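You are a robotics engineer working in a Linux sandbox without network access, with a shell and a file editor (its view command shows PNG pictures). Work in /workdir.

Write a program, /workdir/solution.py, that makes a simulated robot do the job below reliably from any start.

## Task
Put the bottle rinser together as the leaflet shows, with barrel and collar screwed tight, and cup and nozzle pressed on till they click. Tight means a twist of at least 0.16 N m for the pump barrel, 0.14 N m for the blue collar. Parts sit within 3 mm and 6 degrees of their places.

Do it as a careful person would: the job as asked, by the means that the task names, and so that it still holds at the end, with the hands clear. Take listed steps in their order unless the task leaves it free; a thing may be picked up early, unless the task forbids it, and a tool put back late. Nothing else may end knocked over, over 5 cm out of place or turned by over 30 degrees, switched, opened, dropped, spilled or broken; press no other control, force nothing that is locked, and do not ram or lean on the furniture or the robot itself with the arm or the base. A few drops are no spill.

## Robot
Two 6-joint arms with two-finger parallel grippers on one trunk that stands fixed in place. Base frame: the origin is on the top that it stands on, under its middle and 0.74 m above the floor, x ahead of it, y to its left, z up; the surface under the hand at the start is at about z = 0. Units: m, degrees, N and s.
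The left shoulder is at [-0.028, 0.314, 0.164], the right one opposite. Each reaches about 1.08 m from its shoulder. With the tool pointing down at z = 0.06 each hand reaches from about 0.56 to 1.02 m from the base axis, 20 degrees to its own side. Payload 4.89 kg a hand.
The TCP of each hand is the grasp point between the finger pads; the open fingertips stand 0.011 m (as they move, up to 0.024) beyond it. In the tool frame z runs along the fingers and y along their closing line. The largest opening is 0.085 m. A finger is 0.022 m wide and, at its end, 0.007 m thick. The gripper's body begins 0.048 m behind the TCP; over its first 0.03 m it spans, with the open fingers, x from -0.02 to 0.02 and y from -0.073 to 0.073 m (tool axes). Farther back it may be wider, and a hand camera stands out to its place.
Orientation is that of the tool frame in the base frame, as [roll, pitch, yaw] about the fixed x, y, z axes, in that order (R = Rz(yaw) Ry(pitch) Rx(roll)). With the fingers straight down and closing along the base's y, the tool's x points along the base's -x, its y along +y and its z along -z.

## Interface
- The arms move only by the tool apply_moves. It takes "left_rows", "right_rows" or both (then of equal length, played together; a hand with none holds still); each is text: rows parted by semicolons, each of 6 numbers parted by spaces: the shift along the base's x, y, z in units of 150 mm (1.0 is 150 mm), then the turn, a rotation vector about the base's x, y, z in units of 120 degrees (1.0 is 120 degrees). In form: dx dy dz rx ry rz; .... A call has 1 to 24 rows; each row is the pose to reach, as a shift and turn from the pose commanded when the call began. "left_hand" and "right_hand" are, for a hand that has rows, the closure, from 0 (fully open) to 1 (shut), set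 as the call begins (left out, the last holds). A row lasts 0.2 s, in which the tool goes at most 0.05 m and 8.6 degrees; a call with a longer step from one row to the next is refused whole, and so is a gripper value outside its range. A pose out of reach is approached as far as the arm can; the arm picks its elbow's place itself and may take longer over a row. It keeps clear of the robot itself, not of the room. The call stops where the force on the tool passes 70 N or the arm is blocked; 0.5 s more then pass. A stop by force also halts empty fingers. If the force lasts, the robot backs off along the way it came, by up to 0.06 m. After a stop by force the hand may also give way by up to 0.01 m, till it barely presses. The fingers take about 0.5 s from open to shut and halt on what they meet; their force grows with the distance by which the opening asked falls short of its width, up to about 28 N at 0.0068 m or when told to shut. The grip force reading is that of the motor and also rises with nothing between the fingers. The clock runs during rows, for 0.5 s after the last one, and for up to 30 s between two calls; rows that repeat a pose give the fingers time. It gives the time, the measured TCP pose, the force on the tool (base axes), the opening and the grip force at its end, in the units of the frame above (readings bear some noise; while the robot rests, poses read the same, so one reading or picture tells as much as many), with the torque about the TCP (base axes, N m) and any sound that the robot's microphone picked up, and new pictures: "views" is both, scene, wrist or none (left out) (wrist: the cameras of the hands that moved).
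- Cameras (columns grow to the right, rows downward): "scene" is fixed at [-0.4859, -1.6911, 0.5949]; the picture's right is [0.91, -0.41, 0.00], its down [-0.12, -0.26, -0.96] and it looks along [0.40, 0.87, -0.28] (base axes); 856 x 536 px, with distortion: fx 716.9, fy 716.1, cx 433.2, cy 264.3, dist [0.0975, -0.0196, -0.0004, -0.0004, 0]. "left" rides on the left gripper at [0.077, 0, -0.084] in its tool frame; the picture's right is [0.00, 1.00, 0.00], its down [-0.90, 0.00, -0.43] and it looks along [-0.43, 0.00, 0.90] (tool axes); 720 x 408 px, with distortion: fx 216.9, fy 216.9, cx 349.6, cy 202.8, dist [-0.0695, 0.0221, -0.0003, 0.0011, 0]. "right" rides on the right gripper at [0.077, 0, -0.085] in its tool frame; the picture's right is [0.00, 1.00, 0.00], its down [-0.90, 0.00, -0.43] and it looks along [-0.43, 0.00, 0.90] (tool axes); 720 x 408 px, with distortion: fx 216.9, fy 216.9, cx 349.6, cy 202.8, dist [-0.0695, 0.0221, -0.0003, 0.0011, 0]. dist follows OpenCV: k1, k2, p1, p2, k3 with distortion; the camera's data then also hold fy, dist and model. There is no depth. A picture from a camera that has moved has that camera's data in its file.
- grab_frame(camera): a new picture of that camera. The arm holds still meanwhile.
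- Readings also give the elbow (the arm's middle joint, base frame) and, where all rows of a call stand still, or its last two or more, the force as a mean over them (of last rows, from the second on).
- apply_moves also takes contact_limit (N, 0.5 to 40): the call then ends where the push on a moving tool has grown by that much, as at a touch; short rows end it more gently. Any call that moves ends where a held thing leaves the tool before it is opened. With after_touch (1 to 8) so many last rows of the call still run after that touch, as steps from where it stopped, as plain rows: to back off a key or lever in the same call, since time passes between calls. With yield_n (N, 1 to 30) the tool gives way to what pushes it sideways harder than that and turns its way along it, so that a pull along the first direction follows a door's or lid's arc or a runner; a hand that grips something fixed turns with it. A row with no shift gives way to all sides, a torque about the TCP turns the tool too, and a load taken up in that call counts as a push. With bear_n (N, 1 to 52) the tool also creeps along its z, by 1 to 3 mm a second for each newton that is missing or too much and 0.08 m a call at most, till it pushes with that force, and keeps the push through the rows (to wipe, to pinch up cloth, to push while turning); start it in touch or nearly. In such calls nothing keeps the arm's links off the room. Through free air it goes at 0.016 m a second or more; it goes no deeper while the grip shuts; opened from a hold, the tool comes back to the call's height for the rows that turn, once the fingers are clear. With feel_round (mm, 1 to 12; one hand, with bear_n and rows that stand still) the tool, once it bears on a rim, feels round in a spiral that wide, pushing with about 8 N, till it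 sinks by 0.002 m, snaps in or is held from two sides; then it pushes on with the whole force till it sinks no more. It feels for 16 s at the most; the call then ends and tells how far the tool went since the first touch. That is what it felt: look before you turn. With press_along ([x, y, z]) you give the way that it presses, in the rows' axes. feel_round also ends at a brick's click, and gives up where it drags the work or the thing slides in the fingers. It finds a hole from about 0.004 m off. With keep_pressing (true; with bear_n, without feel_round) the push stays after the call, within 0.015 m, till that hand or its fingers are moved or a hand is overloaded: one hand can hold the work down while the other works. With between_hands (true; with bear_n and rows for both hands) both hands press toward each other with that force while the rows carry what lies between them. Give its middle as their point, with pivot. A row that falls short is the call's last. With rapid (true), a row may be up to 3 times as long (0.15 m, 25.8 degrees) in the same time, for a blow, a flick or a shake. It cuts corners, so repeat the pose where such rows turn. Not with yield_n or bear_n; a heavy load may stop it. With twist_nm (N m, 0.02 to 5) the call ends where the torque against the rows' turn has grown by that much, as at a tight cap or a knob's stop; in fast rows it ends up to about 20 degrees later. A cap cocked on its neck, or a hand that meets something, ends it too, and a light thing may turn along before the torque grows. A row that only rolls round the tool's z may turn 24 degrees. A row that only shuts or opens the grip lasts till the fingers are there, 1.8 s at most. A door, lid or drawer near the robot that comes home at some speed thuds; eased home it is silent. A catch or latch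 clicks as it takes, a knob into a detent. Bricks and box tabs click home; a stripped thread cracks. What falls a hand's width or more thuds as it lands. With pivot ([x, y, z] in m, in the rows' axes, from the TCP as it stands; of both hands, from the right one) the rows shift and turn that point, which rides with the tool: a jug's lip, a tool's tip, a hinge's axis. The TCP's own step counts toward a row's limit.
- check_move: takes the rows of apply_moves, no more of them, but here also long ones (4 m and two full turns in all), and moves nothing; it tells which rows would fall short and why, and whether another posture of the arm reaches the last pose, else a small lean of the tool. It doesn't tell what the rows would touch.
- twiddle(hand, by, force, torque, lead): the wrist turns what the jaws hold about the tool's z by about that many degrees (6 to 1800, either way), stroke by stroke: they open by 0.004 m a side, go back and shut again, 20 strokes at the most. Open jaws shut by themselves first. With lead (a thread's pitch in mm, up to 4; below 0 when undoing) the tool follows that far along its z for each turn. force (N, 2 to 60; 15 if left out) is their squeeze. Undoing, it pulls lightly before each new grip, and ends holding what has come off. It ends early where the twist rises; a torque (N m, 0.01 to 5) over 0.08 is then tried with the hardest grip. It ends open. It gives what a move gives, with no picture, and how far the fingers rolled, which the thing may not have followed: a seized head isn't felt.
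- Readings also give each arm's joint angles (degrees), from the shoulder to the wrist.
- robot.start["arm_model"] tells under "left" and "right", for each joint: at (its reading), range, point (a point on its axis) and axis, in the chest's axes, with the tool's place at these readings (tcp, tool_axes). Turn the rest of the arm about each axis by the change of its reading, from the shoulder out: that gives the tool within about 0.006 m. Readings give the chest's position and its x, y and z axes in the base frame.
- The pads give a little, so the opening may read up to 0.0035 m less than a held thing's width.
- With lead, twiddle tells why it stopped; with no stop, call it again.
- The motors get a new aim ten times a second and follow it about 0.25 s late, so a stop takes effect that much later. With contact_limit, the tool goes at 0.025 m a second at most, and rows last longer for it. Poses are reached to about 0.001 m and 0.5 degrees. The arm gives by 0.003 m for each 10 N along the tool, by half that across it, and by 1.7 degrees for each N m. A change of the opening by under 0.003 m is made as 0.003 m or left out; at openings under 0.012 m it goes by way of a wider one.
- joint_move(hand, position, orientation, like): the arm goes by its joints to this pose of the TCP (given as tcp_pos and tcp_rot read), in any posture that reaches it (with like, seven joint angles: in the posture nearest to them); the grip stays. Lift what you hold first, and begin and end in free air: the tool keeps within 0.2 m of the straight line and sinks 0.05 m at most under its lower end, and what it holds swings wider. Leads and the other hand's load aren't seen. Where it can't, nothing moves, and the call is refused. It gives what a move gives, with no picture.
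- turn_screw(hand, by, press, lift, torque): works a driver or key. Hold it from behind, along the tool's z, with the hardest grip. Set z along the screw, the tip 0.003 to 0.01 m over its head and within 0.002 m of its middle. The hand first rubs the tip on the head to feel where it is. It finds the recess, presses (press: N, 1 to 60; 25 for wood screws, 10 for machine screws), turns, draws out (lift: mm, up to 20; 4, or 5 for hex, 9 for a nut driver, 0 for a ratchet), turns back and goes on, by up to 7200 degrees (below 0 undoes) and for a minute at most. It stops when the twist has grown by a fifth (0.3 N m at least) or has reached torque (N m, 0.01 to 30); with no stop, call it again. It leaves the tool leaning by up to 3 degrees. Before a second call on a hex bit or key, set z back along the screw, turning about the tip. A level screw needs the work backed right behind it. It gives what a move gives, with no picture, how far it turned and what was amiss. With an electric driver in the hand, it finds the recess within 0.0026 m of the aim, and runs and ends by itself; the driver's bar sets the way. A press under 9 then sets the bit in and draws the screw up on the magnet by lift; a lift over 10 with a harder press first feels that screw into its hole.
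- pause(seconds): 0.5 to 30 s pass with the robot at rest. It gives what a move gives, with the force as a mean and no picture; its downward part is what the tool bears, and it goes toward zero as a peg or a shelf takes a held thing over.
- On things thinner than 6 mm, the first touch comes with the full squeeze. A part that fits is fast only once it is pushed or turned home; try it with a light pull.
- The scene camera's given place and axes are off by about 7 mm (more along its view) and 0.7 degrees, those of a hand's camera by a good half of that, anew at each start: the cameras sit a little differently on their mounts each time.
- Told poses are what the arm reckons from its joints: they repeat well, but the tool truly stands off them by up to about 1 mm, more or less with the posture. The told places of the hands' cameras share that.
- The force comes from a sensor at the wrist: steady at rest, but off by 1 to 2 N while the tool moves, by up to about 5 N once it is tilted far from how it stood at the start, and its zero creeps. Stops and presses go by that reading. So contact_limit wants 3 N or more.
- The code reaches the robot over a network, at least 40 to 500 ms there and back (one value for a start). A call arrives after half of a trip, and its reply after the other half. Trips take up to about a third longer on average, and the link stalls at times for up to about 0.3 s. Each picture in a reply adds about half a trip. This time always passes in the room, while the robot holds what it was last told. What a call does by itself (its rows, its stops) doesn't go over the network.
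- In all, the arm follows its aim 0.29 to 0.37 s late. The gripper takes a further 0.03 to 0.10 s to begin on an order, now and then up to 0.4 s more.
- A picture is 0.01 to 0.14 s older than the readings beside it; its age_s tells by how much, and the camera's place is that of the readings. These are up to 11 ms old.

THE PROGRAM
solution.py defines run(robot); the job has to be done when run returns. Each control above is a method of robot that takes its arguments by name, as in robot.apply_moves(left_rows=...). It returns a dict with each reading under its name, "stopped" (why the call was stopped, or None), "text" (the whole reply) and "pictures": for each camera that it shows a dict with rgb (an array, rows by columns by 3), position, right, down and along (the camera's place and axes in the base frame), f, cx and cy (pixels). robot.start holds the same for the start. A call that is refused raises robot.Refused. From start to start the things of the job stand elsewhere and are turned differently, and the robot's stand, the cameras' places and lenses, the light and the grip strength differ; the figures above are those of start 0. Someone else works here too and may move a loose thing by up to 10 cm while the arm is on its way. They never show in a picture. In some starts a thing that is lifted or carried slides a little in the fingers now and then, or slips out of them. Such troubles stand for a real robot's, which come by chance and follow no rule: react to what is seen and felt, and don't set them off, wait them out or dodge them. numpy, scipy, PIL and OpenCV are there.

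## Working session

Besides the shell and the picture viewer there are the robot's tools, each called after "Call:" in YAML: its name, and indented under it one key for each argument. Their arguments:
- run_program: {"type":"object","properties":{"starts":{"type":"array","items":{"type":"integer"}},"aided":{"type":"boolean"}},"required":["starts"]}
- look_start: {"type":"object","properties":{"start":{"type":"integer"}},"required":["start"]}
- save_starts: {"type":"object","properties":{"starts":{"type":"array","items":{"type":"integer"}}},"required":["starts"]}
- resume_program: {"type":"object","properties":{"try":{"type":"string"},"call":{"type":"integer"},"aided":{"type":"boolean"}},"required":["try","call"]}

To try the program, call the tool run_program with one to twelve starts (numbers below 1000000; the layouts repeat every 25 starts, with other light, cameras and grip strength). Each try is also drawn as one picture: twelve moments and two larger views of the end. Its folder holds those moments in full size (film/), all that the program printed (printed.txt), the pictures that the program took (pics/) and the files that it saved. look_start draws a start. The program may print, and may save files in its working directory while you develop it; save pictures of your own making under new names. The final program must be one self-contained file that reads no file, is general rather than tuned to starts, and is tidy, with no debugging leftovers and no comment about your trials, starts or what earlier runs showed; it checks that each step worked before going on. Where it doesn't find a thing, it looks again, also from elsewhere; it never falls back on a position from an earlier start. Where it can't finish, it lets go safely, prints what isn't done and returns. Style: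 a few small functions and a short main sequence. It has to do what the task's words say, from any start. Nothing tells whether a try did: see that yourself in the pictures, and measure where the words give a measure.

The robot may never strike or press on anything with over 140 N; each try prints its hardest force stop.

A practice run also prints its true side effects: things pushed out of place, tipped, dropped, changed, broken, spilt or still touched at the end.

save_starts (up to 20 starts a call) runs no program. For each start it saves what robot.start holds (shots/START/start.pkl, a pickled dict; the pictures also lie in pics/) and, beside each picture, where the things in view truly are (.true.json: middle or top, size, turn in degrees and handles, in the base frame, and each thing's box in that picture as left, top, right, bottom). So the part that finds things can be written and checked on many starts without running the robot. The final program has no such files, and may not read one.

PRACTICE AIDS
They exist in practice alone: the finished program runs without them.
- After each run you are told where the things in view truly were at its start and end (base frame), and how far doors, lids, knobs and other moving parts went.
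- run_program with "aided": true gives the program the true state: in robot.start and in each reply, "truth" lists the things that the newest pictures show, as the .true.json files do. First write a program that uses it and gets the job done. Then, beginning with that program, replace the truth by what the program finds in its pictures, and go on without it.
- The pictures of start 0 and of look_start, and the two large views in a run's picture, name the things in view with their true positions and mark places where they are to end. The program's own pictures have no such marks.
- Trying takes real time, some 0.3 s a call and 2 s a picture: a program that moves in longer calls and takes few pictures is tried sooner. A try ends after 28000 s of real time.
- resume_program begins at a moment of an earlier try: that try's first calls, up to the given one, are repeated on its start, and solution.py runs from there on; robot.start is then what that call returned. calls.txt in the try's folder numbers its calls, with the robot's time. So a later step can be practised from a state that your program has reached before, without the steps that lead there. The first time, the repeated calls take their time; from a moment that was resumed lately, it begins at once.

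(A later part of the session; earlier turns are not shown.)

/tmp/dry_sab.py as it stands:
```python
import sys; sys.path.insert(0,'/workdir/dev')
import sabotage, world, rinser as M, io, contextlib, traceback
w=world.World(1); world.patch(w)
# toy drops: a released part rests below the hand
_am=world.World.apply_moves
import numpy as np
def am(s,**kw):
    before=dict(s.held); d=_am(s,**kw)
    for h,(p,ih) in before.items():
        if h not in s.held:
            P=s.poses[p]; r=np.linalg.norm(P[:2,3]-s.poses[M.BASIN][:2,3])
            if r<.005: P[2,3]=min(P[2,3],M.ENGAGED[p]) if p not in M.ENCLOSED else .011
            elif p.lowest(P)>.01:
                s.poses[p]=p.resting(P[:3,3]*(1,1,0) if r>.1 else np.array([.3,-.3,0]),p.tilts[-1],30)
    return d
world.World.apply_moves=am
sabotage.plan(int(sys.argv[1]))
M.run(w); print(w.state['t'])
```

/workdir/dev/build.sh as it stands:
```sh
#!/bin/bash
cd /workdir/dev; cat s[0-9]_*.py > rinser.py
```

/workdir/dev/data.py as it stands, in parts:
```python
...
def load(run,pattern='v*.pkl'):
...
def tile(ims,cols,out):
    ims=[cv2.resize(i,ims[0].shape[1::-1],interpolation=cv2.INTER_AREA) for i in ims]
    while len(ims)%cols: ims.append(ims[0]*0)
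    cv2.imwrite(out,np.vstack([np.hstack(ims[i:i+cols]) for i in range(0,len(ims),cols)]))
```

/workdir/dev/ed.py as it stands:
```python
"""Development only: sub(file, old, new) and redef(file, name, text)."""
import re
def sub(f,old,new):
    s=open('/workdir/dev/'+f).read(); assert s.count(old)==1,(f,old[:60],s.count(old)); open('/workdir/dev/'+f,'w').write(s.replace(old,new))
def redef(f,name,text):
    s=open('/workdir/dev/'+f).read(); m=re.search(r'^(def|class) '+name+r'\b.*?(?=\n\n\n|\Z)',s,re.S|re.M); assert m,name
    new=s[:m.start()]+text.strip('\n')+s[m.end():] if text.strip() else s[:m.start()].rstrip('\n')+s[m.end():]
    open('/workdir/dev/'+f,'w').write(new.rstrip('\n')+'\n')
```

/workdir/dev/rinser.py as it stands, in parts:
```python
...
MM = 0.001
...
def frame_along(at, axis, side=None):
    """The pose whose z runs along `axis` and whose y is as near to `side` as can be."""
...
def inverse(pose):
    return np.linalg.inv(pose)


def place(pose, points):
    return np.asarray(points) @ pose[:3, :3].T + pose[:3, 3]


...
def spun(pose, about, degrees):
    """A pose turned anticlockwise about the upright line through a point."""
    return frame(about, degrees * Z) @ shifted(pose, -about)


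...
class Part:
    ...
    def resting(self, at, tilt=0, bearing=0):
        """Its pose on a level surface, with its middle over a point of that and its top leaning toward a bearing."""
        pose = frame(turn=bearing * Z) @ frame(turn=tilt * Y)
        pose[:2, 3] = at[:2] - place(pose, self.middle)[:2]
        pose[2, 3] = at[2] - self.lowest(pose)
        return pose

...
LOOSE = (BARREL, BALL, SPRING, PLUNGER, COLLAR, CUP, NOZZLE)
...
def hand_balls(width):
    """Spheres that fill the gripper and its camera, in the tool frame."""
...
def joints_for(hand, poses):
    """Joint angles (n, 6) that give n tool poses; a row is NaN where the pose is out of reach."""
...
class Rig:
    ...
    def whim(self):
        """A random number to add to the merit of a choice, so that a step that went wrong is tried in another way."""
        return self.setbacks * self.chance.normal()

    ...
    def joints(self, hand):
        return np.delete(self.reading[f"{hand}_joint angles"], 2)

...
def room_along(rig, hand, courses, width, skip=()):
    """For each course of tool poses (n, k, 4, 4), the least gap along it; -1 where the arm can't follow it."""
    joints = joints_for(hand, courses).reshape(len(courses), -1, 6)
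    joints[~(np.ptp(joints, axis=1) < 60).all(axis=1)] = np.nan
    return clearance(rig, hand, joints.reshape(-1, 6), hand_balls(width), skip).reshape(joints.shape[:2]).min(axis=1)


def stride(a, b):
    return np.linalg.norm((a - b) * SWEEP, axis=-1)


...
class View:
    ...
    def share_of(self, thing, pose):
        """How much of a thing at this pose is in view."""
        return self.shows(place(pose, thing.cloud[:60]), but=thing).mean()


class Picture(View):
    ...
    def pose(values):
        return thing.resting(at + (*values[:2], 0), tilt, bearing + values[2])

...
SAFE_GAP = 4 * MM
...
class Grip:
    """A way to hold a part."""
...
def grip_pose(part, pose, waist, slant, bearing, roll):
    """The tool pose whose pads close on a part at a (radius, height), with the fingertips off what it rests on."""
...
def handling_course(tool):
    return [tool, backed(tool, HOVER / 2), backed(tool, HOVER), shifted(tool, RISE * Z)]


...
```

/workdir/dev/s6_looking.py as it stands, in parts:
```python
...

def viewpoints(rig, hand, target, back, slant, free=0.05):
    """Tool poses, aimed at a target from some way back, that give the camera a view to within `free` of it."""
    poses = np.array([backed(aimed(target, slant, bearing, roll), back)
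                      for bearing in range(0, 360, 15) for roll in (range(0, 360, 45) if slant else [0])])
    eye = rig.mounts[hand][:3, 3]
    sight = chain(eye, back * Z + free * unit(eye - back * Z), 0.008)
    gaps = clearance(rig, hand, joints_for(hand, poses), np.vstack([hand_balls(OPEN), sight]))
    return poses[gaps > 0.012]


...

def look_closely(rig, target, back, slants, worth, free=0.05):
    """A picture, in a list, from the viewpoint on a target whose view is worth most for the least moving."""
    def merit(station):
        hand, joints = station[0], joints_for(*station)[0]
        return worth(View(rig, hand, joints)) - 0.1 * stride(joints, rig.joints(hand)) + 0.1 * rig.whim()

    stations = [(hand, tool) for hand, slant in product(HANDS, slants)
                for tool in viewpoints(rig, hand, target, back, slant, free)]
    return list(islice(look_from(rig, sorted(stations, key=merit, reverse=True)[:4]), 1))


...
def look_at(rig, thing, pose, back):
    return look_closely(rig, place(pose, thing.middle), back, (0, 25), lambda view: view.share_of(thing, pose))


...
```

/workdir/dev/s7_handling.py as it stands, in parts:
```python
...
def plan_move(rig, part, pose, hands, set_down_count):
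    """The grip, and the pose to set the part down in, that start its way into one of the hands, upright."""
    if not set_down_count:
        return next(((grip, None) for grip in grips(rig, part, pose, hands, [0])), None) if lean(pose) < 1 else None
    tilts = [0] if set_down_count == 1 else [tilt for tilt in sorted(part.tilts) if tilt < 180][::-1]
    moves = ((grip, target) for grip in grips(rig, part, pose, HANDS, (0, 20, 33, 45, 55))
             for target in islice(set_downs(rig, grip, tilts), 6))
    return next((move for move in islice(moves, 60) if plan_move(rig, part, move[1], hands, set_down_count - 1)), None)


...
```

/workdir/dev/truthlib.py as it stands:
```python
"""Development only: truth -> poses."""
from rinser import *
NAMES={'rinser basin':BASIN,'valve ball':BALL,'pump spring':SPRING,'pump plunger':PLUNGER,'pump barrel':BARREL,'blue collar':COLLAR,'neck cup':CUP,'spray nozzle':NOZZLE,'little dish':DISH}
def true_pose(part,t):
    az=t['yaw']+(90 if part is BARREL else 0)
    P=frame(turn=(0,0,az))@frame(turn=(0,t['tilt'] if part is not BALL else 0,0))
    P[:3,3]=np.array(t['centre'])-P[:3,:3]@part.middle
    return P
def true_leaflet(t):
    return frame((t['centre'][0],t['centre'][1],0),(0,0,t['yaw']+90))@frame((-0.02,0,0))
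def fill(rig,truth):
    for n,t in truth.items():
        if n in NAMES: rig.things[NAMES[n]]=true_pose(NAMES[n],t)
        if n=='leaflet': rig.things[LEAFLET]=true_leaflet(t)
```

```bash
cd /workdir/dev && export OMP_NUM_THREADS=1 && python - <<'EOF'
from ed import *
sub('s6_looking.py','''    return look_closely(rig, place(pose, thing.middle), back, (0, 25), lambda view: view.share_of(thing, pose))''',
'''    return look_closely(rig, place(pose, thing.middle), back, (0, 25), lambda view: view.share_of(thing, pose),
                        free=thing.span + 0.04)''')
sub('s6_looking.py','def look_closely(rig, target, back, slants, worth, free=0.05):','def look_closely(rig, target, back, slants, worth, free):')
sub('s6_looking.py','def viewpoints(rig, hand, target, back, slant, free=0.05):','def viewpoints(rig, hand, target, back, slant, free):')
sub('s7_handling.py','''    tilts = [0] if set_down_count == 1 else [tilt for tilt in sorted(part.tilts) if tilt < 180][::-1]
''','''    tilts = [0] if set_down_count == 1 else sorted({90, *part.tilts} - {180}, key=lambda tilt: (tilt not in part.tilts, -tilt))
''')
sub('s7_handling.py','(0, 20, 33, 45, 55))','(0, 10, 20, 33, 45, 55))')
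EOF
./build.sh; python t_plan.py table 12 cup > /tmp/p1.txt & python t_plan.py basin 12 ball collar cup nozzle > /tmp/p2.txt; wait; cat /tmp/p1.txt /tmp/p2.txt
for k in 0 1; do python /tmp/dry_sab.py $k 2>&1 | grep -v "^review\|^spot\|^stroke\|^grip\|^lowered\|^calib\|^set down\|^press" | cut -c1-150 > /tmp/sab$k.txt & done; wait; cat /tmp/sab0.txt /tmp/sab1.txt | grep -v "^move\|^search\|^on stack"
```

```text
table cup 0 000000000000 0.1s
table cup 67 112111111212 0.4s
table cup 180 22-222222222 2.8s
basin ball 0 1011110-000- 0.6s
basin collar 0 ------------ 1.7s
basin collar 90 ---22--2---2 0.7s
basin collar 180 ------------ 1.6s
basin cup 0 11-1----111- 1.4s
basin cup 67 ----------2- 0.9s
basin cup 180 ------x----- 3.2s
basin nozzle 94.2 ------------ 1.1s
basin nozzle 0 111-11-11111 1.3s
SABOTAGE barrel axis
Trying again: the barrel has slipped out of the fingers.
SABOTAGE ball basin
Trying again: the ball has slipped out of the fingers.
beside ball 0
SABOTAGE spring axis
Trying again: the spring has slipped out of the fingers.
SABOTAGE plunger table
Trying again: the plunger has slipped out of the fingers.
SABOTAGE collar axis
Trying again: the collar has slipped out of the fingers.
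SABOTAGE cup table
Trying again: the cup has slipped out of the fingers.
Trying again: the fingers did not close on the cup.
Trying again: the fingers did not close on the cup.
Trying again: the fingers did not close on the cup.
Trying again: the fingers did not close on the cup.
Trying again: the fingers did not close on the cup.
Trying again: the fingers did not close on the cup.
Stopped: the cup could not be fitted. Not fitted: cup, nozzle.
1142.6
SABOTAGE barrel table
Trying again: the barrel has slipped out of the fingers.
SABOTAGE ball axis
Trying again: the ball has slipped out of the fingers.
SABOTAGE spring basin
Trying again: the spring has slipped out of the fingers.
beside spring 0
SABOTAGE plunger axis
SABOTAGE: still held
Trying again: the plunger does not go in.
SABOTAGE collar table
Trying again: the collar has slipped out of the fingers.
SABOTAGE cup axis
Trying again: the cup has slipped out of the fingers.
SABOTAGE nozzle table
Trying again: the nozzle has slipped out of the fingers.
The rinser is put together.
1314.1
```

```bash
cd /workdir/dev && export OMP_NUM_THREADS=1 && python - <<'EOF'
from ed import *
redef('s7_handling.py','grips_at','''
def finger_gap(part, in_hand, width):
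    """The least gap between a part and the hand at this opening."""
    fingers = hand_balls(width)
    return (part.gap(place(inverse(in_hand), fingers[:, :3])) - fingers[:, 3]).min()


def grips_at(rig, part, pose, hands, slants, waist, skew):
    """Yields the merit and the grip for each way to close on a waist, that many degrees out of square (90: end to end)."""
    lying, gripped = np.hypot(*pose[:2, 2]) > 0.1, spun(pose, place(pose, waist[1] * Z), np.fmod(skew, 90))
    bearings = np.degrees(np.arctan2(pose[1, 2], pose[0, 2])) + skew + np.arange(0, 360, 180 if lying else 15)
    width, swivel = 2 * waist[0], inverse(pose) @ gripped
    tools = [grip_pose(part, gripped, waist, slant, bearing, roll)
             for slant, bearing in product(slants, bearings) for roll in ((0, 180) if slant else (0,))]
    tools = [tool for tool in tools if abs(finger_gap(part, inverse(tool) @ gripped, width)) < 2.5 * MM]
    courses = np.array([handling_course(tool) for tool in tools])
    for hand, slack in product(hands, (0.024, 0.012)) if tools else ():
        for tool, gap in zip(tools, room_along(rig, hand, courses, width + slack, skip=[part])):
            if gap > SAFE_GAP and finger_gap(part, inverse(tool) @ pose, width + slack) > 2 * MM:
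                merit = min(gap, 0.02) + slack / 4 - 0.002 * stride(joints_for(hand, tool)[0], rig.joints(hand))
                squared = pose if lying else frame_along(pose[:3, 3], pose[:3, 2], tool[:3, 1])
                grip = Grip(hand, part, squared, swivel, inverse(tool) @ squared @ swivel, width, width + slack)
                yield merit + 0.002 * rig.whim(), grip
''')
EOF
./build.sh; cat > /tmp/fg.py <<'EOF'
import sys; sys.path.insert(0,'/workdir/dev')
from rinser import *
for part in LOOSE:
    for tilt in part.tilts:
        P=part.resting(0*X,tilt)
        ws=list(part.waists)+([(part.height/2,)*2] if 45<tilt<135 and part.height<.06 else [])
        for i,w in enumerate(ws):
            end=i==len(part.waists)
            print(part.name,tilt,np.round(np.array(w)*1000),[ round(float(finger_gap(part,inverse(grip_pose(part,P,w,s,b+90*end,0))@P,2*w[0])*1000),1) for b in (0,180) for s in (0,20,45,55)])
EOF
python /tmp/fg.py; python world.py q 0 11 3 > /tmp/a.txt & python world.py q 17 6 18; wait; cat /tmp/a.txt
```

```text
barrel 90 [17. 62.] [-0.1, -0.2, -0.2, -0.2, -0.1, -0.2, -0.2, -0.2]
barrel 90 [17. 25.] [-0.1, -0.2, -0.2, -0.2, -0.1, -0.2, -0.2, -0.2]
barrel 0 [17. 62.] [-0.6, -0.2, -0.2, -0.2, -0.6, -0.2, -0.2, -0.2]
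barrel 0 [17. 25.] [-4.7, -0.2, -0.2, -0.2, -4.7, -0.2, -0.2, -0.2]
barrel 180 [17. 62.] [-4.4, -0.2, -0.2, -0.2, -4.4, -0.2, -0.2, -0.2]
barrel 180 [17. 25.] [-0.7, -0.2, -0.2, -0.2, -0.7, -0.2, -0.2, -0.2]
ball 0 [8. 8.] [0.3, 0.5, 0.1, 0.4, 0.3, 0.5, 0.1, 0.4]
spring 0 [12. 55.] [-0.5, -0.5, -0.5, -0.5, -0.5, -0.5, -0.5, -0.5]
spring 0 [12. 18.] [-2.5, -0.5, -0.5, -0.5, -2.5, -0.5, -0.5, -0.5]
spring 90 [12. 55.] [-0.5, -0.5, -0.5, -0.5, -0.5, -0.5, -0.5, -0.5]
spring 90 [12. 18.] [-0.5, -0.5, -0.5, -0.5, -0.5, -0.5, -0.5, -0.5]
spring 90 [30. 30.] [-0.0, -0.0, -0.0, -0.0, -0.0, -0.0, -0.0, -0.0]
plunger 0 [ 6. 45.] [0.1, 0.1, 0.1, 0.1, 0.1, 0.1, 0.1, 0.1]
plunger 0 [12.  8.] [-3.5, 0.3, 0.0, 0.2, -3.5, 0.3, 0.0, 0.2]
plunger 98 [ 6. 45.] [0.3, 0.1, 0.2, 0.3, 0.3, 0.2, 0.2, 0.2]
plunger 98 [12.  8.] [0.0, 0.1, 0.0, 0.1, 0.0, 0.1, 0.0, 0.2]
collar 0 [23. 23.] [-0.1, -0.1, -0.1, -0.1, -0.1, -0.1, -0.1, -0.1]
collar 90 [23. 23.] [-0.1, -0.1, -0.1, -0.1, -0.1, -0.1, -0.1, -0.1]
collar 90 [10. 10.] [-0.5, -0.5, -0.5, -0.5, -0.5, -0.5, -0.5, -0.5]
collar 180 [23. 23.] [-0.1, -0.1, -0.1, -0.1, -0.1, -0.1, -0.1, -0.1]
cup 0 [25. 31.] [-0.9, -0.8, -0.9, -0.9, -0.9, -0.8, -0.9, -0.9]
cup 0 [14.  7.] [-10.5, -8.8, -7.4, -5.9, -10.5, -8.8, -7.4, -5.9]
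cup 67 [25. 31.] [-0.8, -0.9, -0.8, -0.9, -0.8, -0.8, -0.9, -0.8]
cup 67 [14.  7.] [-2.7, -5.4, -10.0, -11.4, -2.7, -1.5, -3.4, -4.0]
cup 67 [18. 18.] [-3.9, -3.7, -3.4, -3.5, -3.9, -3.7, -3.4, -3.5]
cup 180 [25. 31.] [-0.9, -0.8, -0.9, -0.8, -0.9, -0.8, -0.9, -0.8]
cup 180 [14.  7.] [-2.0, -3.0, -3.8, -3.5, -2.0, -3.0, -3.8, -3.5]
nozzle 94.2 [ 7. 38.] [0.3, 0.1, 0.1, 0.1, 0.3, 0.2, 0.1, 0.1]
nozzle 94.2 [9. 7.] [0.2, 0.0, 0.2, 0.1, 0.2, 0.0, 0.1, 0.0]
nozzle 94.2 [26. 26.] [-0.3, -0.2, -0.2, -0.2, -0.3, -0.2, -0.2, -0.2]
nozzle 0 [ 7. 38.] [0.1, 0.1, 0.1, 0.2, 0.1, 0.1, 0.1, 0.2]
nozzle 0 [9. 7.] [0.0, 0.3, 0.0, 0.3, 0.0, 0.3, 0.0, 0.3]
17 sim 734.5 calls 333 pics 65 cpu 9 moves 18
6 sim 728.6 calls 322 pics 61 cpu 6 moves 17
18 sim 688.1 calls 313 pics 61 cpu 5 moves 17
0 sim 865.8 calls 398 pics 69 cpu 20 moves 19
11 sim 703.1 calls 319 pics 61 cpu 5 moves 17
3 sim 718.7 calls 317 pics 61 cpu 7 moves 17
```

```bash
cd /workdir && rm -rf dev/slots && mkdir dev/slots && cat > solution.py <<'EOF'
import sys
sys.path.insert(0,'/workdir/dev')
from sabotage import run
EOF
```

```text
(no output)
```

Call:
run_program:
  starts: [68,69,70,71,72,73,74,75,76,77,78,79]
  aided: true

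```text
start 68: the program ran to its end; ended at 1109 s after 393 calls; force stops 0; side effects: none; picture: runs/019_start68/film.png
truly, at the start (base frame, m): rinser basin middle [0.306, -0.159, 0.026], turned -106.0 degrees; valve ball middle [0.251, 0.012, 0.008], turned -26.0 degrees; pump spring middle [0.596, 0.109, 0.03], turned -179.0 degrees; pump plunger middle [0.399, 0.016, 0.041], turned -23.0 degrees; pump barrel middle [0.543, -0.146, 0.017], turned 70.0 degrees; blue collar middle [0.313, -0.445, 0.01], turned 60.0 degrees; neck cup middle [0.187, -0.391, 0.018], turned 90.0 degrees; spray nozzle middle [0.425, -0.32, 0.008], turned -102.0 degrees; leaflet middle [0.65, -0.412, 0.133], turned -94.0 degrees; little dish middle [0.31, 0.12, 0.004], turned -90.0 degrees
truly, at the end (base frame, m): rinser basin middle [0.306, -0.159, 0.026], turned -106.0 degrees; valve ball middle [0.251, 0.012, 0.008], turned -26.0 degrees; pump spring middle [0.596, 0.109, 0.03], turned -179.0 degrees; pump plunger middle [0.399, 0.016, 0.041], turned -23.0 degrees; pump barrel middle [0.543, -0.146, 0.017], turned 70.0 degrees; blue collar middle [0.313, -0.445, 0.01], turned 60.0 degrees; neck cup middle [0.187, -0.391, 0.018], turned 90.0 degrees; spray nozzle middle [0.347, -0.244, 0.009], turned 114.0 degrees

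start 69: the program ran to its end; ended at 1661 s after 586 calls; force stops 0; side effects: none; picture: runs/019_start69/film.png
truly, at the start (base frame, m): rinser basin middle [0.095, -0.164, 0.026], turned -88.0 degrees; valve ball middle [0.273, 0.158, 0.008], turned -98.0 degrees; pump spring middle [0.228, 0.243, 0.03], turned -138.0 degrees; pump plunger middle [0.196, 0.073, 0.041], turned -72.0 degrees; pump barrel middle [0.315, 0.0, 0.017], turned 7.0 degrees; blue collar middle [0.329, -0.149, 0.01], turned -121.0 degrees; neck cup middle [0.294, -0.235, 0.018], turned 52.0 degrees; spray nozzle middle [0.201, -0.365, 0.008], turned -45.0 degrees; leaflet middle [0.51, -0.262, 0.133], turned -98.0 degrees
truly, at the end (base frame, m): rinser basin middle [0.101, -0.165, 0.026], turned -81.0 degrees; pump barrel middle [0.101, -0.165, 0.048], turned 139.0 degrees; blue collar middle [0.101, -0.165, 0.086], turned -83.0 degrees; neck cup middle [0.101, -0.166, 0.144], turned 85.0 degrees; spray nozzle middle [0.101, -0.166, 0.166], turned -55.0 degrees

start 70: the program ran to its end; ended at 1898 s after 684 calls; force stops 0; side effects: none; picture: runs/019_start70/film.png
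truly, at the start (base frame, m): rinser basin middle [0.263, -0.05, 0.026], turned 145.0 degrees; valve ball middle [0.38, 0.266, 0.008], turned 98.0 degrees; pump spring middle [0.387, 0.212, 0.03], turned 119.0 degrees; pump plunger middle [0.624, 0.265, 0.041], turned -102.0 degrees; pump barrel middle [0.204, 0.172, 0.017], turned 175.0 degrees; blue collar middle [0.361, -0.305, 0.01], turned -162.0 degrees; neck cup middle [0.25, -0.281, 0.018], turned -63.0 degrees; spray nozzle middle [0.415, -0.223, 0.008], turned -146.0 degrees; leaflet middle [0.6, -0.266, 0.133], turned -89.0 degrees; little dish middle [0.31, 0.22, 0.004], turned -90.0 degrees
truly, at the end (base frame, m): rinser basin middle [0.266, -0.053, 0.026], turned 149.0 degrees; pump plunger middle [0.266, -0.053, 0.112], turned -123.0 degrees; pump barrel middle [0.266, -0.053, 0.048], turned -44.0 degrees; blue collar middle [0.266, -0.053, 0.086], turned 128.0 degrees; neck cup middle [0.266, -0.053, 0.144], turned -171.0 degrees; spray nozzle middle [0.28, -0.041, 0.168], turned -7.0 degrees; little dish middle [0.31, 0.22, 0.004], turned -90.0 degrees

start 71: the program ran to its end; ended at 1139 s after 492 calls; force stops 0; side effects: rinser cup is still touched; picture: runs/019_start71/film.png
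truly, at the start (base frame, m): rinser basin middle [0.17, -0.152, 0.026], turned -18.0 degrees; valve ball middle [0.494, -0.029, 0.008], turned -123.0 degrees; pump spring middle [0.316, 0.034, 0.03], turned -83.0 degrees; pump plunger middle [0.137, 0.046, 0.041], turned -13.0 degrees; pump barrel middle [0.407, -0.094, 0.017], turned -9.0 degrees; blue collar middle [0.336, -0.437, 0.01], turned -159.0 degrees; neck cup middle [0.229, -0.403, 0.018], turned 44.0 degrees; spray nozzle middle [0.329, -0.075, 0.008], turned 103.0 degrees; leaflet middle [0.594, -0.337, 0.133], turned -99.0 degrees
truly, at the end (base frame, m): rinser basin middle [0.173, -0.153, 0.026], turned -14.0 degrees; pump plunger middle [0.173, -0.153, 0.112], turned -75.0 degrees; pump barrel middle [0.173, -0.153, 0.048], turned -135.0 degrees; blue collar middle [0.173, -0.153, 0.086], turned -22.0 degrees; neck cup middle [0.229, -0.403, 0.149], turned 44.0 degrees; spray nozzle middle [0.366, -0.269, 0.026], turned -67.0 degrees; leaflet middle [0.594, -0.337, 0.133], turned -99.0 degrees

start 72: the program ran to its end; ended at 2263 s after 769 calls; force stops 0; side effects: none; picture: runs/019_start72/film.png
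truly, at the start (base frame, m): rinser basin middle [0.349, -0.089, 0.026], turned -82.0 degrees; valve ball middle [0.38, 0.05, 0.008], turned 44.0 degrees; pump spring middle [0.086, -0.031, 0.03], turned 22.0 degrees; pump plunger middle [0.19, 0.201, 0.041], turned -149.0 degrees; pump barrel middle [0.244, 0.085, 0.017], turned 159.0 degrees; blue collar middle [0.187, -0.249, 0.01], turned -112.0 degrees; neck cup middle [0.442, -0.303, 0.018], turned 85.0 degrees; spray nozzle middle [0.184, -0.01, 0.008], turned -164.0 degrees; leaflet middle [0.609, -0.294, 0.133], turned -95.0 degrees
truly, at the end (base frame, m): rinser basin middle [0.353, -0.093, 0.026], turned -83.0 degrees; pump plunger middle [0.353, -0.093, 0.112], turned -8.0 degrees; pump barrel middle [0.353, -0.093, 0.048], turned 180.0 degrees; blue collar middle [0.353, -0.093, 0.086], turned 77.0 degrees; neck cup middle [0.379, -0.123, 0.026], turned -134.0 degrees; spray nozzle middle [0.505, 0.051, 0.026], turned 142.0 degrees; leaflet middle [0.609, -0.294, 0.133], turned -95.0 degrees

start 73: the program ran to its end; ended at 2377 s after 776 calls; force stops 0; side effects: none; picture: runs/019_start73/film.png
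truly, at the start (base frame, m): rinser basin middle [0.237, 0.01, 0.026], turned -173.0 degrees; valve ball middle [0.152, 0.208, 0.008], turned -157.0 degrees; pump spring middle [0.103, 0.105, 0.03], turned 1.0 degrees; pump plunger middle [0.358, 0.324, 0.041], turned 175.0 degrees; pump barrel middle [0.0, 0.276, 0.017], turned -179.0 degrees; blue collar middle [0.215, -0.294, 0.01], turned -18.0 degrees; neck cup middle [0.087, -0.153, 0.018], turned -157.0 degrees; spray nozzle middle [-0.023, -0.257, 0.008], turned -174.0 degrees; leaflet middle [0.509, -0.202, 0.133], turned -96.0 degrees
truly, at the end (base frame, m): rinser basin middle [0.238, 0.006, 0.026], turned -167.0 degrees; pump plunger middle [0.238, 0.006, 0.112], turned -18.0 degrees; pump barrel middle [0.238, 0.006, 0.048], turned -86.0 degrees; blue collar middle [0.238, 0.006, 0.086], turned 106.0 degrees; neck cup middle [0.271, -0.03, 0.026], turned -124.0 degrees; spray nozzle middle [0.397, 0.156, 0.026], turned 144.0 degrees; leaflet middle [0.509, -0.202, 0.133], turned -96.0 degrees

start 74: the program ran to its end; ended at 1803 s after 747 calls; force stops 0; side effects: rinser cup is still touched; picture: runs/019_start74/film.png
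truly, at the start (base frame, m): rinser basin middle [0.258, -0.119, 0.026], turned 146.0 degrees; valve ball middle [0.26, 0.086, 0.008], turned 171.0 degrees; pump spring middle [0.327, 0.342, 0.03], turned -15.0 degrees; pump plunger middle [0.083, 0.041, 0.041], turned -54.0 degrees; pump barrel middle [0.169, 0.19, 0.017], turned 102.0 degrees; blue collar middle [0.377, -0.347, 0.01], turned 166.0 degrees; neck cup middle [0.23, -0.384, 0.018], turned 44.0 degrees; spray nozzle middle [0.387, -0.537, 0.008], turned -78.0 degrees; leaflet middle [0.588, -0.361, 0.133], turned -96.0 degrees; little dish middle [0.26, 0.17, 0.004], turned -90.0 degrees
truly, at the end (base frame, m): rinser basin middle [0.26, -0.127, 0.026], turned 148.0 degrees; pump plunger middle [0.259, -0.127, 0.112], turned -117.0 degrees; pump barrel middle [0.26, -0.127, 0.048], turned 128.0 degrees; blue collar middle [0.26, -0.127, 0.086], turned 63.0 degrees; neck cup middle [0.229, -0.384, 0.227], turned 44.0 degrees; leaflet middle [0.601, -0.368, 0.133], turned -94.0 degrees

start 75: the program ran to its end; ended at 1654 s after 646 calls; force stops 0; side effects: none; picture: runs/019_start75/film.png
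truly, at the start (base frame, m): rinser basin middle [0.049, -0.182, 0.026], turned -106.0 degrees; pump spring middle [0.275, -0.22, 0.03], turned -16.0 degrees; pump plunger middle [0.096, 0.022, 0.041], turned 71.0 degrees; pump barrel middle [0.173, 0.241, 0.017], turned 110.0 degrees; blue collar middle [0.26, -0.553, 0.01], turned -150.0 degrees; neck cup middle [0.221, -0.348, 0.018], turned 131.0 degrees; spray nozzle middle [-0.054, -0.462, 0.008], turned 70.0 degrees; leaflet middle [0.432, -0.289, 0.133], turned -93.0 degrees
truly, at the end (base frame, m): rinser basin middle [0.044, -0.189, 0.026], turned -101.0 degrees; pump plunger middle [0.044, -0.189, 0.112], turned 158.0 degrees; pump barrel middle [0.044, -0.189, 0.048], turned 53.0 degrees; blue collar middle [0.071, -0.233, 0.015], turned 111.0 degrees; neck cup middle [0.221, -0.348, 0.018], turned 131.0 degrees; leaflet middle [0.432, -0.289, 0.133], turned -93.0 degrees; little dish middle [0.11, 0.12, 0.004], turned -90.0 degrees

start 76: the program ran to its end; ended at 1529 s after 576 calls; force stops 0; side effects: none; picture: runs/019_start76/film.png
truly, at the start (base frame, m): rinser basin middle [0.386, -0.066, 0.026], turned 178.0 degrees; valve ball middle [0.185, -0.08, 0.008], turned -160.0 degrees; pump spring middle [0.522, 0.227, 0.03], turned 178.0 degrees; pump plunger middle [0.219, 0.074, 0.041], turned 151.0 degrees; pump barrel middle [0.596, 0.082, 0.017], turned -90.0 degrees; blue collar middle [0.301, -0.351, 0.01], turned 51.0 degrees; neck cup middle [0.415, -0.235, 0.018], turned -14.0 degrees; spray nozzle middle [0.339, -0.47, 0.008], turned 93.0 degrees; leaflet middle [0.642, -0.339, 0.133], turned -92.0 degrees; little dish middle [0.31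, 0.12, 0.004], turned -90.0 degrees
truly, at the end (base frame, m): rinser basin middle [0.393, -0.07, 0.026], turned -176.0 degrees; pump plunger middle [0.393, -0.07, 0.112], turned 118.0 degrees; pump barrel middle [0.393, -0.07, 0.048], turned 2.0 degrees; blue collar middle [0.393, -0.07, 0.086], turned 71.0 degrees; neck cup middle [0.393, -0.07, 0.144], turned -1.0 degrees; spray nozzle middle [0.393, -0.07, 0.166], turned -61.0 degrees; little dish middle [0.31, 0.12, 0.004], turned -90.0 degrees; leaflet middle [0.642, -0.339, 0.133], turned -92.0 degrees

start 77: the program ran to its end; ended at 891 s after 339 calls; force stops 0; side effects: none; picture: runs/019_start77/film.png
truly, at the start (base frame, m): rinser basin middle [0.196, -0.024, 0.026], turned -87.0 degrees; valve ball middle [0.252, 0.214, 0.008], turned 27.0 degrees; pump spring middle [0.423, 0.318, 0.03], turned 69.0 degrees; pump plunger middle [0.238, 0.145, 0.041], turned 115.0 degrees; pump barrel middle [0.14, 0.147, 0.017], turned 3.0 degrees; blue collar middle [0.346, -0.164, 0.01], turned 8.0 degrees; neck cup middle [0.266, -0.176, 0.018], turned 56.0 degrees; spray nozzle middle [0.37, 0.033, 0.008], turned -52.0 degrees; leaflet middle [0.538, -0.194, 0.133], turned -94.0 degrees
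truly, at the end (base frame, m): rinser basin middle [0.196, -0.027, 0.026], turned -86.0 degrees; valve ball middle [0.196, -0.072, 0.013], turned -9.0 degrees; pump spring middle [0.423, 0.318, 0.03], turned 69.0 degrees; pump plunger middle [0.238, 0.145, 0.041], turned 115.0 degrees; pump barrel middle [0.196, -0.027, 0.048], turned 1.0 degrees; blue collar middle [0.346, -0.164, 0.01], turned 8.0 degrees; neck cup middle [0.266, -0.176, 0.018], turned 56.0 degrees; leaflet middle [0.538, -0.194, 0.133], turned -94.0 degrees

start 78: the program ran to its end; ended at 2073 s after 806 calls; force stops 0; side effects: none; picture: runs/019_start78/film.png
truly, at the start (base frame, m): rinser basin middle [0.243, -0.167, 0.026], turned -88.0 degrees; valve ball middle [0.14, 0.007, 0.008], turned 10.0 degrees; pump spring middle [0.209, 0.275, 0.03], turned -14.0 degrees; pump plunger middle [0.44, -0.067, 0.041], turned 48.0 degrees; pump barrel middle [0.281, 0.056, 0.017], turned -86.0 degrees; blue collar middle [0.24, -0.471, 0.01], turned 67.0 degrees; neck cup middle [0.354, -0.423, 0.018], turned 75.0 degrees; spray nozzle middle [0.245, -0.381, 0.008], turned 124.0 degrees; leaflet middle [0.549, -0.34, 0.133], turned -93.0 degrees; little dish middle [0.21, 0.12, 0.004], turned -90.0 degrees
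truly, at the end (base frame, m): rinser basin middle [0.243, -0.17, 0.026], turned -87.0 degrees; pump plunger middle [0.244, -0.17, 0.112], turned 79.0 degrees; pump barrel middle [0.243, -0.17, 0.048], turned -60.0 degrees; blue collar middle [0.243, -0.17, 0.086], turned -17.0 degrees; neck cup middle [0.244, -0.169, 0.145], turned -105.0 degrees; spray nozzle middle [0.258, -0.156, 0.168], turned 120.0 degrees; leaflet middle [0.549, -0.34, 0.133], turned -93.0 degrees

start 79: the program ran to its end; ended at 2324 s after 944 calls; force stops 0; side effects: none; picture: runs/019_start79/film.png
truly, at the start (base frame, m): rinser basin middle [0.219, -0.138, 0.026], turned -107.0 degrees; valve ball middle [0.386, -0.018, 0.008], turned 60.0 degrees; pump spring middle [0.592, -0.029, 0.03], turned -21.0 degrees; pump plunger middle [0.276, 0.055, 0.041], turned 13.0 degrees; pump barrel middle [0.557, 0.135, 0.017], turned 144.0 degrees; blue collar middle [0.28, -0.458, 0.01], turned -15.0 degrees; neck cup middle [0.377, -0.303, 0.018], turned -175.0 degrees; spray nozzle middle [0.466, -0.362, 0.008], turned 110.0 degrees; leaflet middle [0.64, -0.369, 0.133], turned -98.0 degrees; little dish middle [0.31, 0.12, 0.004], turned -90.0 degrees
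truly, at the end (base frame, m): rinser basin middle [0.221, -0.14, 0.026], turned -100.0 degrees; pump barrel middle [0.221, -0.14, 0.048], turned -99.0 degrees; blue collar middle [0.221, -0.14, 0.086], turned 42.0 degrees; neck cup middle [0.221, -0.14, 0.144], turned -177.0 degrees; spray nozzle middle [0.221, -0.14, 0.167], turned -150.0 degrees
```

```bash
cd /workdir/runs; for r in 019_start*; do echo "== $r $(head -3 $r/log.txt | grep slot | cut -c1-8)"; grep "SABOT\|Trying\|Stopped\|together\|Error\|NOTE" $r/log.txt | sed 's/Trying again: /  /; s/SABOTAGE /S:/; s/has slipped out of the fingers/slipped/' | uniq -c | awk '{n=$1; $1=""; printf "%s%s;", $0, (n>1?" x"n:"")} END{print ""}' | cut -c1-900; done
```

```text
== 019_start68 slot 11 
 the fingers did not close on the nozzle.; the nozzle is nowhere to be seen. x6; Stopped: the nozzle could not be fitted. Not fitted: barrel, ball, spring, plunger, collar, cup, nozzle.;
== 019_start69 slot 1 /
 S:barrel table; the barrel slipped.; S:ball axis; the ball slipped.; S:spring basin; the spring slipped.; S:plunger axis; SABOTAGE: still held; the plunger does not go in.; the fingers did not close on the collar.; S:collar table; the collar slipped.; S:cup axis; the cup slipped.; S:nozzle table; the nozzle slipped.; The rinser is put together.;
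== 019_start70 slot 2 /
 the barrel has slid in the fingers.; S:barrel axis; the barrel slipped.; S:ball table; the ball slipped.; S:spring axis; the spring slipped.; S:plunger basin; the plunger slipped.; S:collar axis; the collar slipped.; S:cup table; the cup slipped.; S:nozzle axis; the nozzle slipped.; the fingers did not close on the nozzle.; the nozzle is nowhere to be seen. x4; the fingers did not close on the nozzle.; Stopped: the nozzle could not be fitted. Not fitted: nozzle.;
== 019_start71 slot 6 /
 S:barrel basin; the barrel slipped.; S:ball table; the ball slipped.; S:spring axis; the spring slipped.; S:plunger table; the plunger slipped. x2; S:collar axis; the collar slipped.; S:cup table; NOTE #484 t=1130.5 ['right hand out of reach, approached as far as the arm can: row 11 (row 11: the arm would meet the other arm; short by 0.028 m and 6.0 degrees)']; the right arm did not arrive: None.; NOTE #486 t=1134.1 ['right hand out of reach, approached as far as the arm can: row 2 (row 2: the arm would meet the other arm; short by 0.021 m and 4.0 degrees)']; the right arm did not arrive: None.; NOTE #487 t=1134.9 ['right hand out of reach, approached as far as the arm can: row 1 (row 1: the arm would meet the other arm; short by 0.026 m and 6.0 degrees)']; the right arm did not arrive: None.; NOTE #488 t=1135.8 ['right hand out of reach, approached as far as the arm can: row 1 (row 1: 
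== 019_start72 slot 4 /
 S:barrel axis; the barrel slipped.; S:ball table; the ball slipped.; S:spring axis; the spring slipped.; S:plunger table; the plunger slipped.; S:collar axis; the collar slipped.; S:cup basin; the cup slipped.; the cup is nowhere to be seen. x6; Stopped: the cup could not be fitted. Not fitted: cup, nozzle.;
== 019_start73 slot 8 /
 S:barrel axis; the barrel slipped.; S:ball table; the ball slipped.; S:spring axis; the spring slipped.; S:plunger table; the plunger slipped.; S:collar axis; the collar slipped.; S:cup basin; the cup slipped.; the cup is nowhere to be seen. x6; Stopped: the cup could not be fitted. Not fitted: cup, nozzle.;
== 019_start74 slot 5 /
 the barrel has slid in the fingers.; S:barrel table; the barrel slipped.; S:ball axis; the ball slipped.; the spring slipped.; S:spring table; the spring slipped.; the plunger could not be got hold of. x3; S:plunger axis; SABOTAGE: still held; the plunger does not go in.; S:collar table; the collar slipped.; S:cup axis; NOTE #738 t=1791.8 ['right hand out of reach, approached as far as the arm can: row 10 (row 10: the arm would meet the other arm; short by 0.031 m and 7.0 degrees)']; the right arm did not arrive: None.; NOTE #740 t=1795.3 ['right hand out of reach, approached as far as the arm can: row 2 (row 2: the arm would meet the other arm; short by 0.018 m and 4.0 degrees)']; the right arm did not arrive: None.; NOTE #742 t=1798.7 ['right hand out of reach, approached as far as the arm can: row 2 (row 2: the arm would meet the other arm; short by 0.015 m and 3.0 degrees)']; the ri
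== 019_start75 slot 3 /
 NOTE #137 t=395.7 ['right hand out of reach, approached as far as the arm can: row 3 (row 3: the arm would meet the other arm; short by 0.014 m and 3.0 degrees)']; the right arm did not arrive: None.; NOTE #139 t=399.5 ['right hand out of reach, approached as far as the arm can: row 3 (row 3: the arm would meet the other arm; short by 0.017 m and 3.0 degrees)']; the right arm did not arrive: None.; S:barrel table; the barrel slipped.; S:ball axis; the ball slipped.; the spring is nowhere to be seen.; S:spring table; the spring slipped.; S:plunger axis; SABOTAGE: still held; the plunger does not go in.; S:collar basin; the collar slipped.; no hand can get at the collar. x6; Stopped: the collar could not be fitted. Not fitted: collar, cup, nozzle.;
== 019_start76 slot 7 /
 S:barrel table; the barrel slipped.; S:ball axis; the ball slipped.; S:spring basin; the spring slipped.; S:plunger axis; SABOTAGE: still held; the plunger does not go in.; the plunger has slid in the fingers. x2; S:collar table; the collar slipped.; S:cup axis; the cup slipped.; S:nozzle table; the nozzle slipped.; The rinser is put together.;
== 019_start77 slot 0 /
 S:barrel axis; the barrel has slid in the fingers.; the barrel slipped.; S:ball basin; the ball slipped.; the ball could not be got hold of.; no hand can get at the ball. x5; Stopped: the ball could not be fitted. Not fitted: ball, spring, plunger, collar, cup, nozzle.;
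== 019_start78 slot 10 
 S:barrel axis; the barrel slipped.; S:ball table; the ball slipped.; S:spring axis; the spring slipped.; S:plunger basin; the plunger slipped.; S:collar axis; the collar slipped.; S:cup table; the cup slipped.; S:nozzle axis; the nozzle slipped.; the nozzle is nowhere to be seen. x4; the fingers did not close on the nozzle.; the nozzle is nowhere to be seen.; Stopped: the nozzle could not be fitted. Not fitted: nozzle.;
== 019_start79 slot 9 /
 the nozzle has slid in the fingers. x2; S:barrel table; the barrel slipped.; S:ball axis; the ball slipped.; the spring is nowhere to be seen. x2; S:spring table; the spring slipped.; the spring is nowhere to be seen.; S:plunger axis; SABOTAGE: still held; the plunger does not go in.; S:collar table; the collar slipped.; the right arm cannot reach that far.; S:cup axis; the cup slipped.; S:nozzle basin; the nozzle slipped.; The rinser is put together.;
```

```bash
cd /workdir/runs && grep -v "^      \[v" 019_start68/log.txt | sed -n 2,50p | cut -c1-230
```

```text
spot leaflet 0.36 [ 0.633 -0.422  0.132]
spot basin 0.67 [ 0.308 -0.156  0.026]
calib left 6 [ 0.0016 -0.0018  0.001   0.3799  0.1309  0.0425 -0.0019 -0.0021] 0.88074064
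calib right 6 [ 7.000e-04  1.300e-03  1.700e-03 -2.226e-01 -1.292e-01 -1.045e-01
 -2.000e-04 -4.000e-04] 0.82946646
spot leaflet 0.57 [ 0.632 -0.414  0.133]
spot cup 0.75 [ 0.186 -0.39   0.018]
spot collar 0.82 [ 0.312 -0.445  0.01 ]
spot nozzle 0.8 [ 0.425 -0.32   0.008]
spot ball 0.83 [0.252 0.012 0.008]
spot barrel 0.77 [ 0.543 -0.147  0.017]
spot plunger 0.81 [0.399 0.017 0.041]
spot spring 0.23 [0.598 0.109 0.03 ]
spot dish 0.11 [0.31  0.119 0.004]
move nozzle right ['left', 'right'] slant 33 0.038 (array([ 0.435, -0.335,  0.   ]), 0)
      #62 t=167.2 r {'right_hand': 0.553} pos=[0.4121, -0.38, 0.0962] rot=[-179.9, 33.2, -102.2] F=[0.5, 1.4, 0.6] T=[-0.18, 0.09, -0.05] w=0.0374  
review basin 0 0.61 [ 9.4 -5.4  0. ] 0
review nozzle 0 0.84 [ 0.1 -0.5 -0. ] 94
      #68 t=182.6 r {'contact_limit': 5} pos=[0.422, -0.3377, 0.0288] rot=[179.7, 33.1, -102.3] F=[0.5, 1.1, 0.5] T=[-0.13, 0.09, -0.03] w=0.0374  
      #70 t=185.0 r {'right_hand': 1.0} pos=[0.4221, -0.3377, 0.0289] rot=[-179.7, 33.0, -102.0] F=[0.7, 1.5, 0.3] T=[-0.17, 0.11, -0.03] w=0.0  
      #71 t=186.5 r {'right_hand': 0.553} pos=[0.4221, -0.3377, 0.0289] rot=[-179.7, 33.0, -102.0] F=[0.5, 1.5, 0.6] T=[-0.2, 0.09, -0.05] w=0.0381  
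Trying again: the fingers did not close on the nozzle.
move nozzle right ['left', 'right'] slant 33 0.038 (array([ 0.435, -0.335,  0.   ]), 0)
      #76 t=195.0 r {'right_hand': 0.553} pos=[0.412, -0.3802, 0.096] rot=[180.0, 32.8, -102.6] F=[0.4, 1.6, 0.9] T=[-0.24, 0.08, -0.06] w=0.0381  
review basin 0 0.5 [ 1.  -1.2 -0. ] 0
review nozzle 0 -0.03 [ -8.  -18.1   0. ] 94
review nozzle 0.13 -0.1 [-108.    74.3   -0. ] 94
search nozzle 0 0 None
search nozzle 2 0 None
search nozzle 0 0 None
search nozzle 2 0.01 (array([ 0.3  , -0.154,  0.013]), 94)
search nozzle 0 -0.08 (array([ 0.333, -0.274,  0.008]), 94)
search nozzle 2 0.03 (array([ 0.299, -0.156,  0.013]), 94)
search nozzle 0 -0.08 (array([ 0.323, -0.272,  0.008]), 94)
search nozzle 2 0.02 (array([ 0.313, -0.166,  0.013]), 94)
Trying again: the nozzle is nowhere to be seen.
search nozzle 0 0 None
search nozzle 2 0 None
search nozzle 0 0 None
search nozzle 2 0.01 (array([ 0.303, -0.155,  0.013]), 94)
search nozzle 0 0 None
search nozzle 2 0.05 (array([ 0.381, -0.226,  0.013]), 94)
search nozzle 0 0 None
search nozzle 2 0.03 (array([ 0.301, -0.161,  0.013]), 94)
Trying again: the nozzle is nowhere to be seen.
search nozzle 0 0 None
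search nozzle 2 0 None
search nozzle 0 0 None
search nozzle 2 -0.0 (array([ 0.308, -0.151,  0.013]), 94)
```

```bash
cd /workdir/runs && for r in 71 74 75; do grep -B4 -m1 "NOTE" 019_start$r/log.txt | cut -c1-200; done; cat ../dev/selfgap.py; ls 019_start71 | head -20 | tr '\n' ' '; sed -n '483,486p' 019_start71/calls.txt | cut -c1-300
```

```text
review cup 0 0.86 [0.6 0.2 0. ] 0
      #480 t=1123.5 l {'contact_limit': 5} pos=[0.2295, -0.4032, 0.0409] rot=[179.7, 0.1, 44.9] F=[0.2, -0.3, 0.8] T=[0.02, 0.01, 0.01] w=0.0741  
      #482 t=1126.1 l {'left_hand': 1.0} pos=[0.2294, -0.4033, 0.0402] rot=[-179.9, -0.5, 44.9] F=[0.4, 0.1, 0.2] T=[-0.05, 0.03, 0.01] w=0.0517  
SABOTAGE cup table
NOTE #484 t=1130.5 ['right hand out of reach, approached as far as the arm can: row 11 (row 11: the arm would meet the other arm; short by 0.028 m and 6.0 degrees)']
review cup 0 0.83 [-0.5  0.   0. ] 0
      #734 t=1778.4 l {'contact_limit': 5} pos=[0.2296, -0.3843, 0.0405] rot=[179.8, -0.4, 60.1] F=[0.5, 0.7, -0.4] T=[-0.09, 0.06, 0.0] w=0.0741  
      #736 t=1781.2 l {'left_hand': 1.0} pos=[0.2297, -0.3842, 0.0412] rot=[179.9, 0.1, 60.1] F=[0.2, 1.5, 2.0] T=[-0.14, 0.04, -0.01] w=0.0504  
SABOTAGE cup axis
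NOTE #738 t=1791.8 ['right hand out of reach, approached as far as the arm can: row 10 (row 10: the arm would meet the other arm; short by 0.031 m and 7.0 degrees)']
      [v040 #131]
review collar 0 0.66 [-1.4  0.6  0. ] 0
      #133 t=389.6 l {'contact_limit': 5} pos=[0.2602, -0.5465, 0.0265] rot=[-179.6, 33.1, 90.2] F=[0.6, 0.2, 0.7] T=[0.05, 0.01, -0.04] w=0.07  
      #135 t=392.7 l {'left_hand': 1.0} pos=[0.2591, -0.547, 0.0268] rot=[179.6, 32.9, 89.8] F=[1.2, 0.0, 0.4] T=[0.02, 0.08, -0.09] w=0.0461  
NOTE #137 t=395.7 ['right hand out of reach, approached as far as the arm can: row 3 (row 3: the arm would meet the other arm; short by 0.014 m and 3.0 degrees)']
"""Development only: gaps of an arm to the robot itself, by pair of groups."""
from rinser import *
def pairs(hand,j,w=OPEN):
    c,r,l=arm_balls(hand,j,hand_balls(w)); c=c[0]; out={}
    for a in range(6):
        out[f'P{a}']=(cdist(c[l==a],POLE[:,:3])-r[l==a,None]-POLE[:,3]).min()
        for b in range(a+2,6): out[f'{a}{b}']=(cdist(c[l==a],c[l==b])-r[l==a,None]-r[l==b]).min()
    return out
if __name__=='__main__':
    for h,j,w in (('right',[149.8,4.1,143.5,93.3,98.4,-6.2],.076),('left',[34.4,-33.5,158.8,159.9,83.9,36.2],.058),
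        *[('left',joints_for('left',frame(p)@POINTING_DOWN)[0],.058) for p in ((0.12,0.179,0.03),(0.12,0.3,0.27),(0.109,0,0.03))]):
        print(np.round(j),{k:round(v,3) for k,v in pairs(h,np.array(j),w).items() if v<.07})
calls.txt film film.png log.txt pics printed.txt solution.py v001_r_.pkl v002_l_.pkl v003_l_.pkl v004_l_.pkl v005_l_.pkl v006_l_.pkl v007_r_.pkl v008_r_.pkl v009_r_.pkl v010_r_.pkl v011_l_.pkl v012_l_.pkl v013_l_.pkl 483 1127.7 s apply_moves
484 1130.5 s apply_moves
485 1133.0 s apply_moves
486 1134.1 s apply_moves
```

```bash
cd /workdir/dev && export OMP_NUM_THREADS=1 && grep -n "\[v0[23]" ../runs/019_start68/log.txt | head -8; python - <<'EOF'
from data import *
rig,pics=load('019_start68','v02[3-7]*.pkl')
for p in pics: print(p.file[-20:],p.call,p.fresh.get('spray nozzle',{}).get('centre'),p.fresh.get('rinser basin',{}).get('centre'))
tile([p.raw[:,:,::-1] for p in pics][:4],2,'/tmp/a.png')
EOF
```

```text
24:      [v020 #53]
25:      [v021 #56]
26:      [v022 #59]
40:      [v023 #64]
41:      [v024 #66]
50:      [v025 #78]
51:      [v026 #80]
55:      [v027 #84]
68/v023_r_nozzle.pkl 64 [0.425, -0.32, 0.008] [0.306, -0.159, 0.026]
68/v024_r_nozzle.pkl 66 [0.425, -0.32, 0.008] [0.306, -0.159, 0.026]
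68/v025_r_nozzle.pkl 78 [0.347, -0.244, 0.009] [0.306, -0.159, 0.026]
68/v026_r_nozzle.pkl 80 [0.347, -0.244, 0.009] [0.306, -0.159, 0.026]
68/v027_r_nozzle.pkl 84 [0.347, -0.244, 0.009] [0.306, -0.159, 0.026]
```

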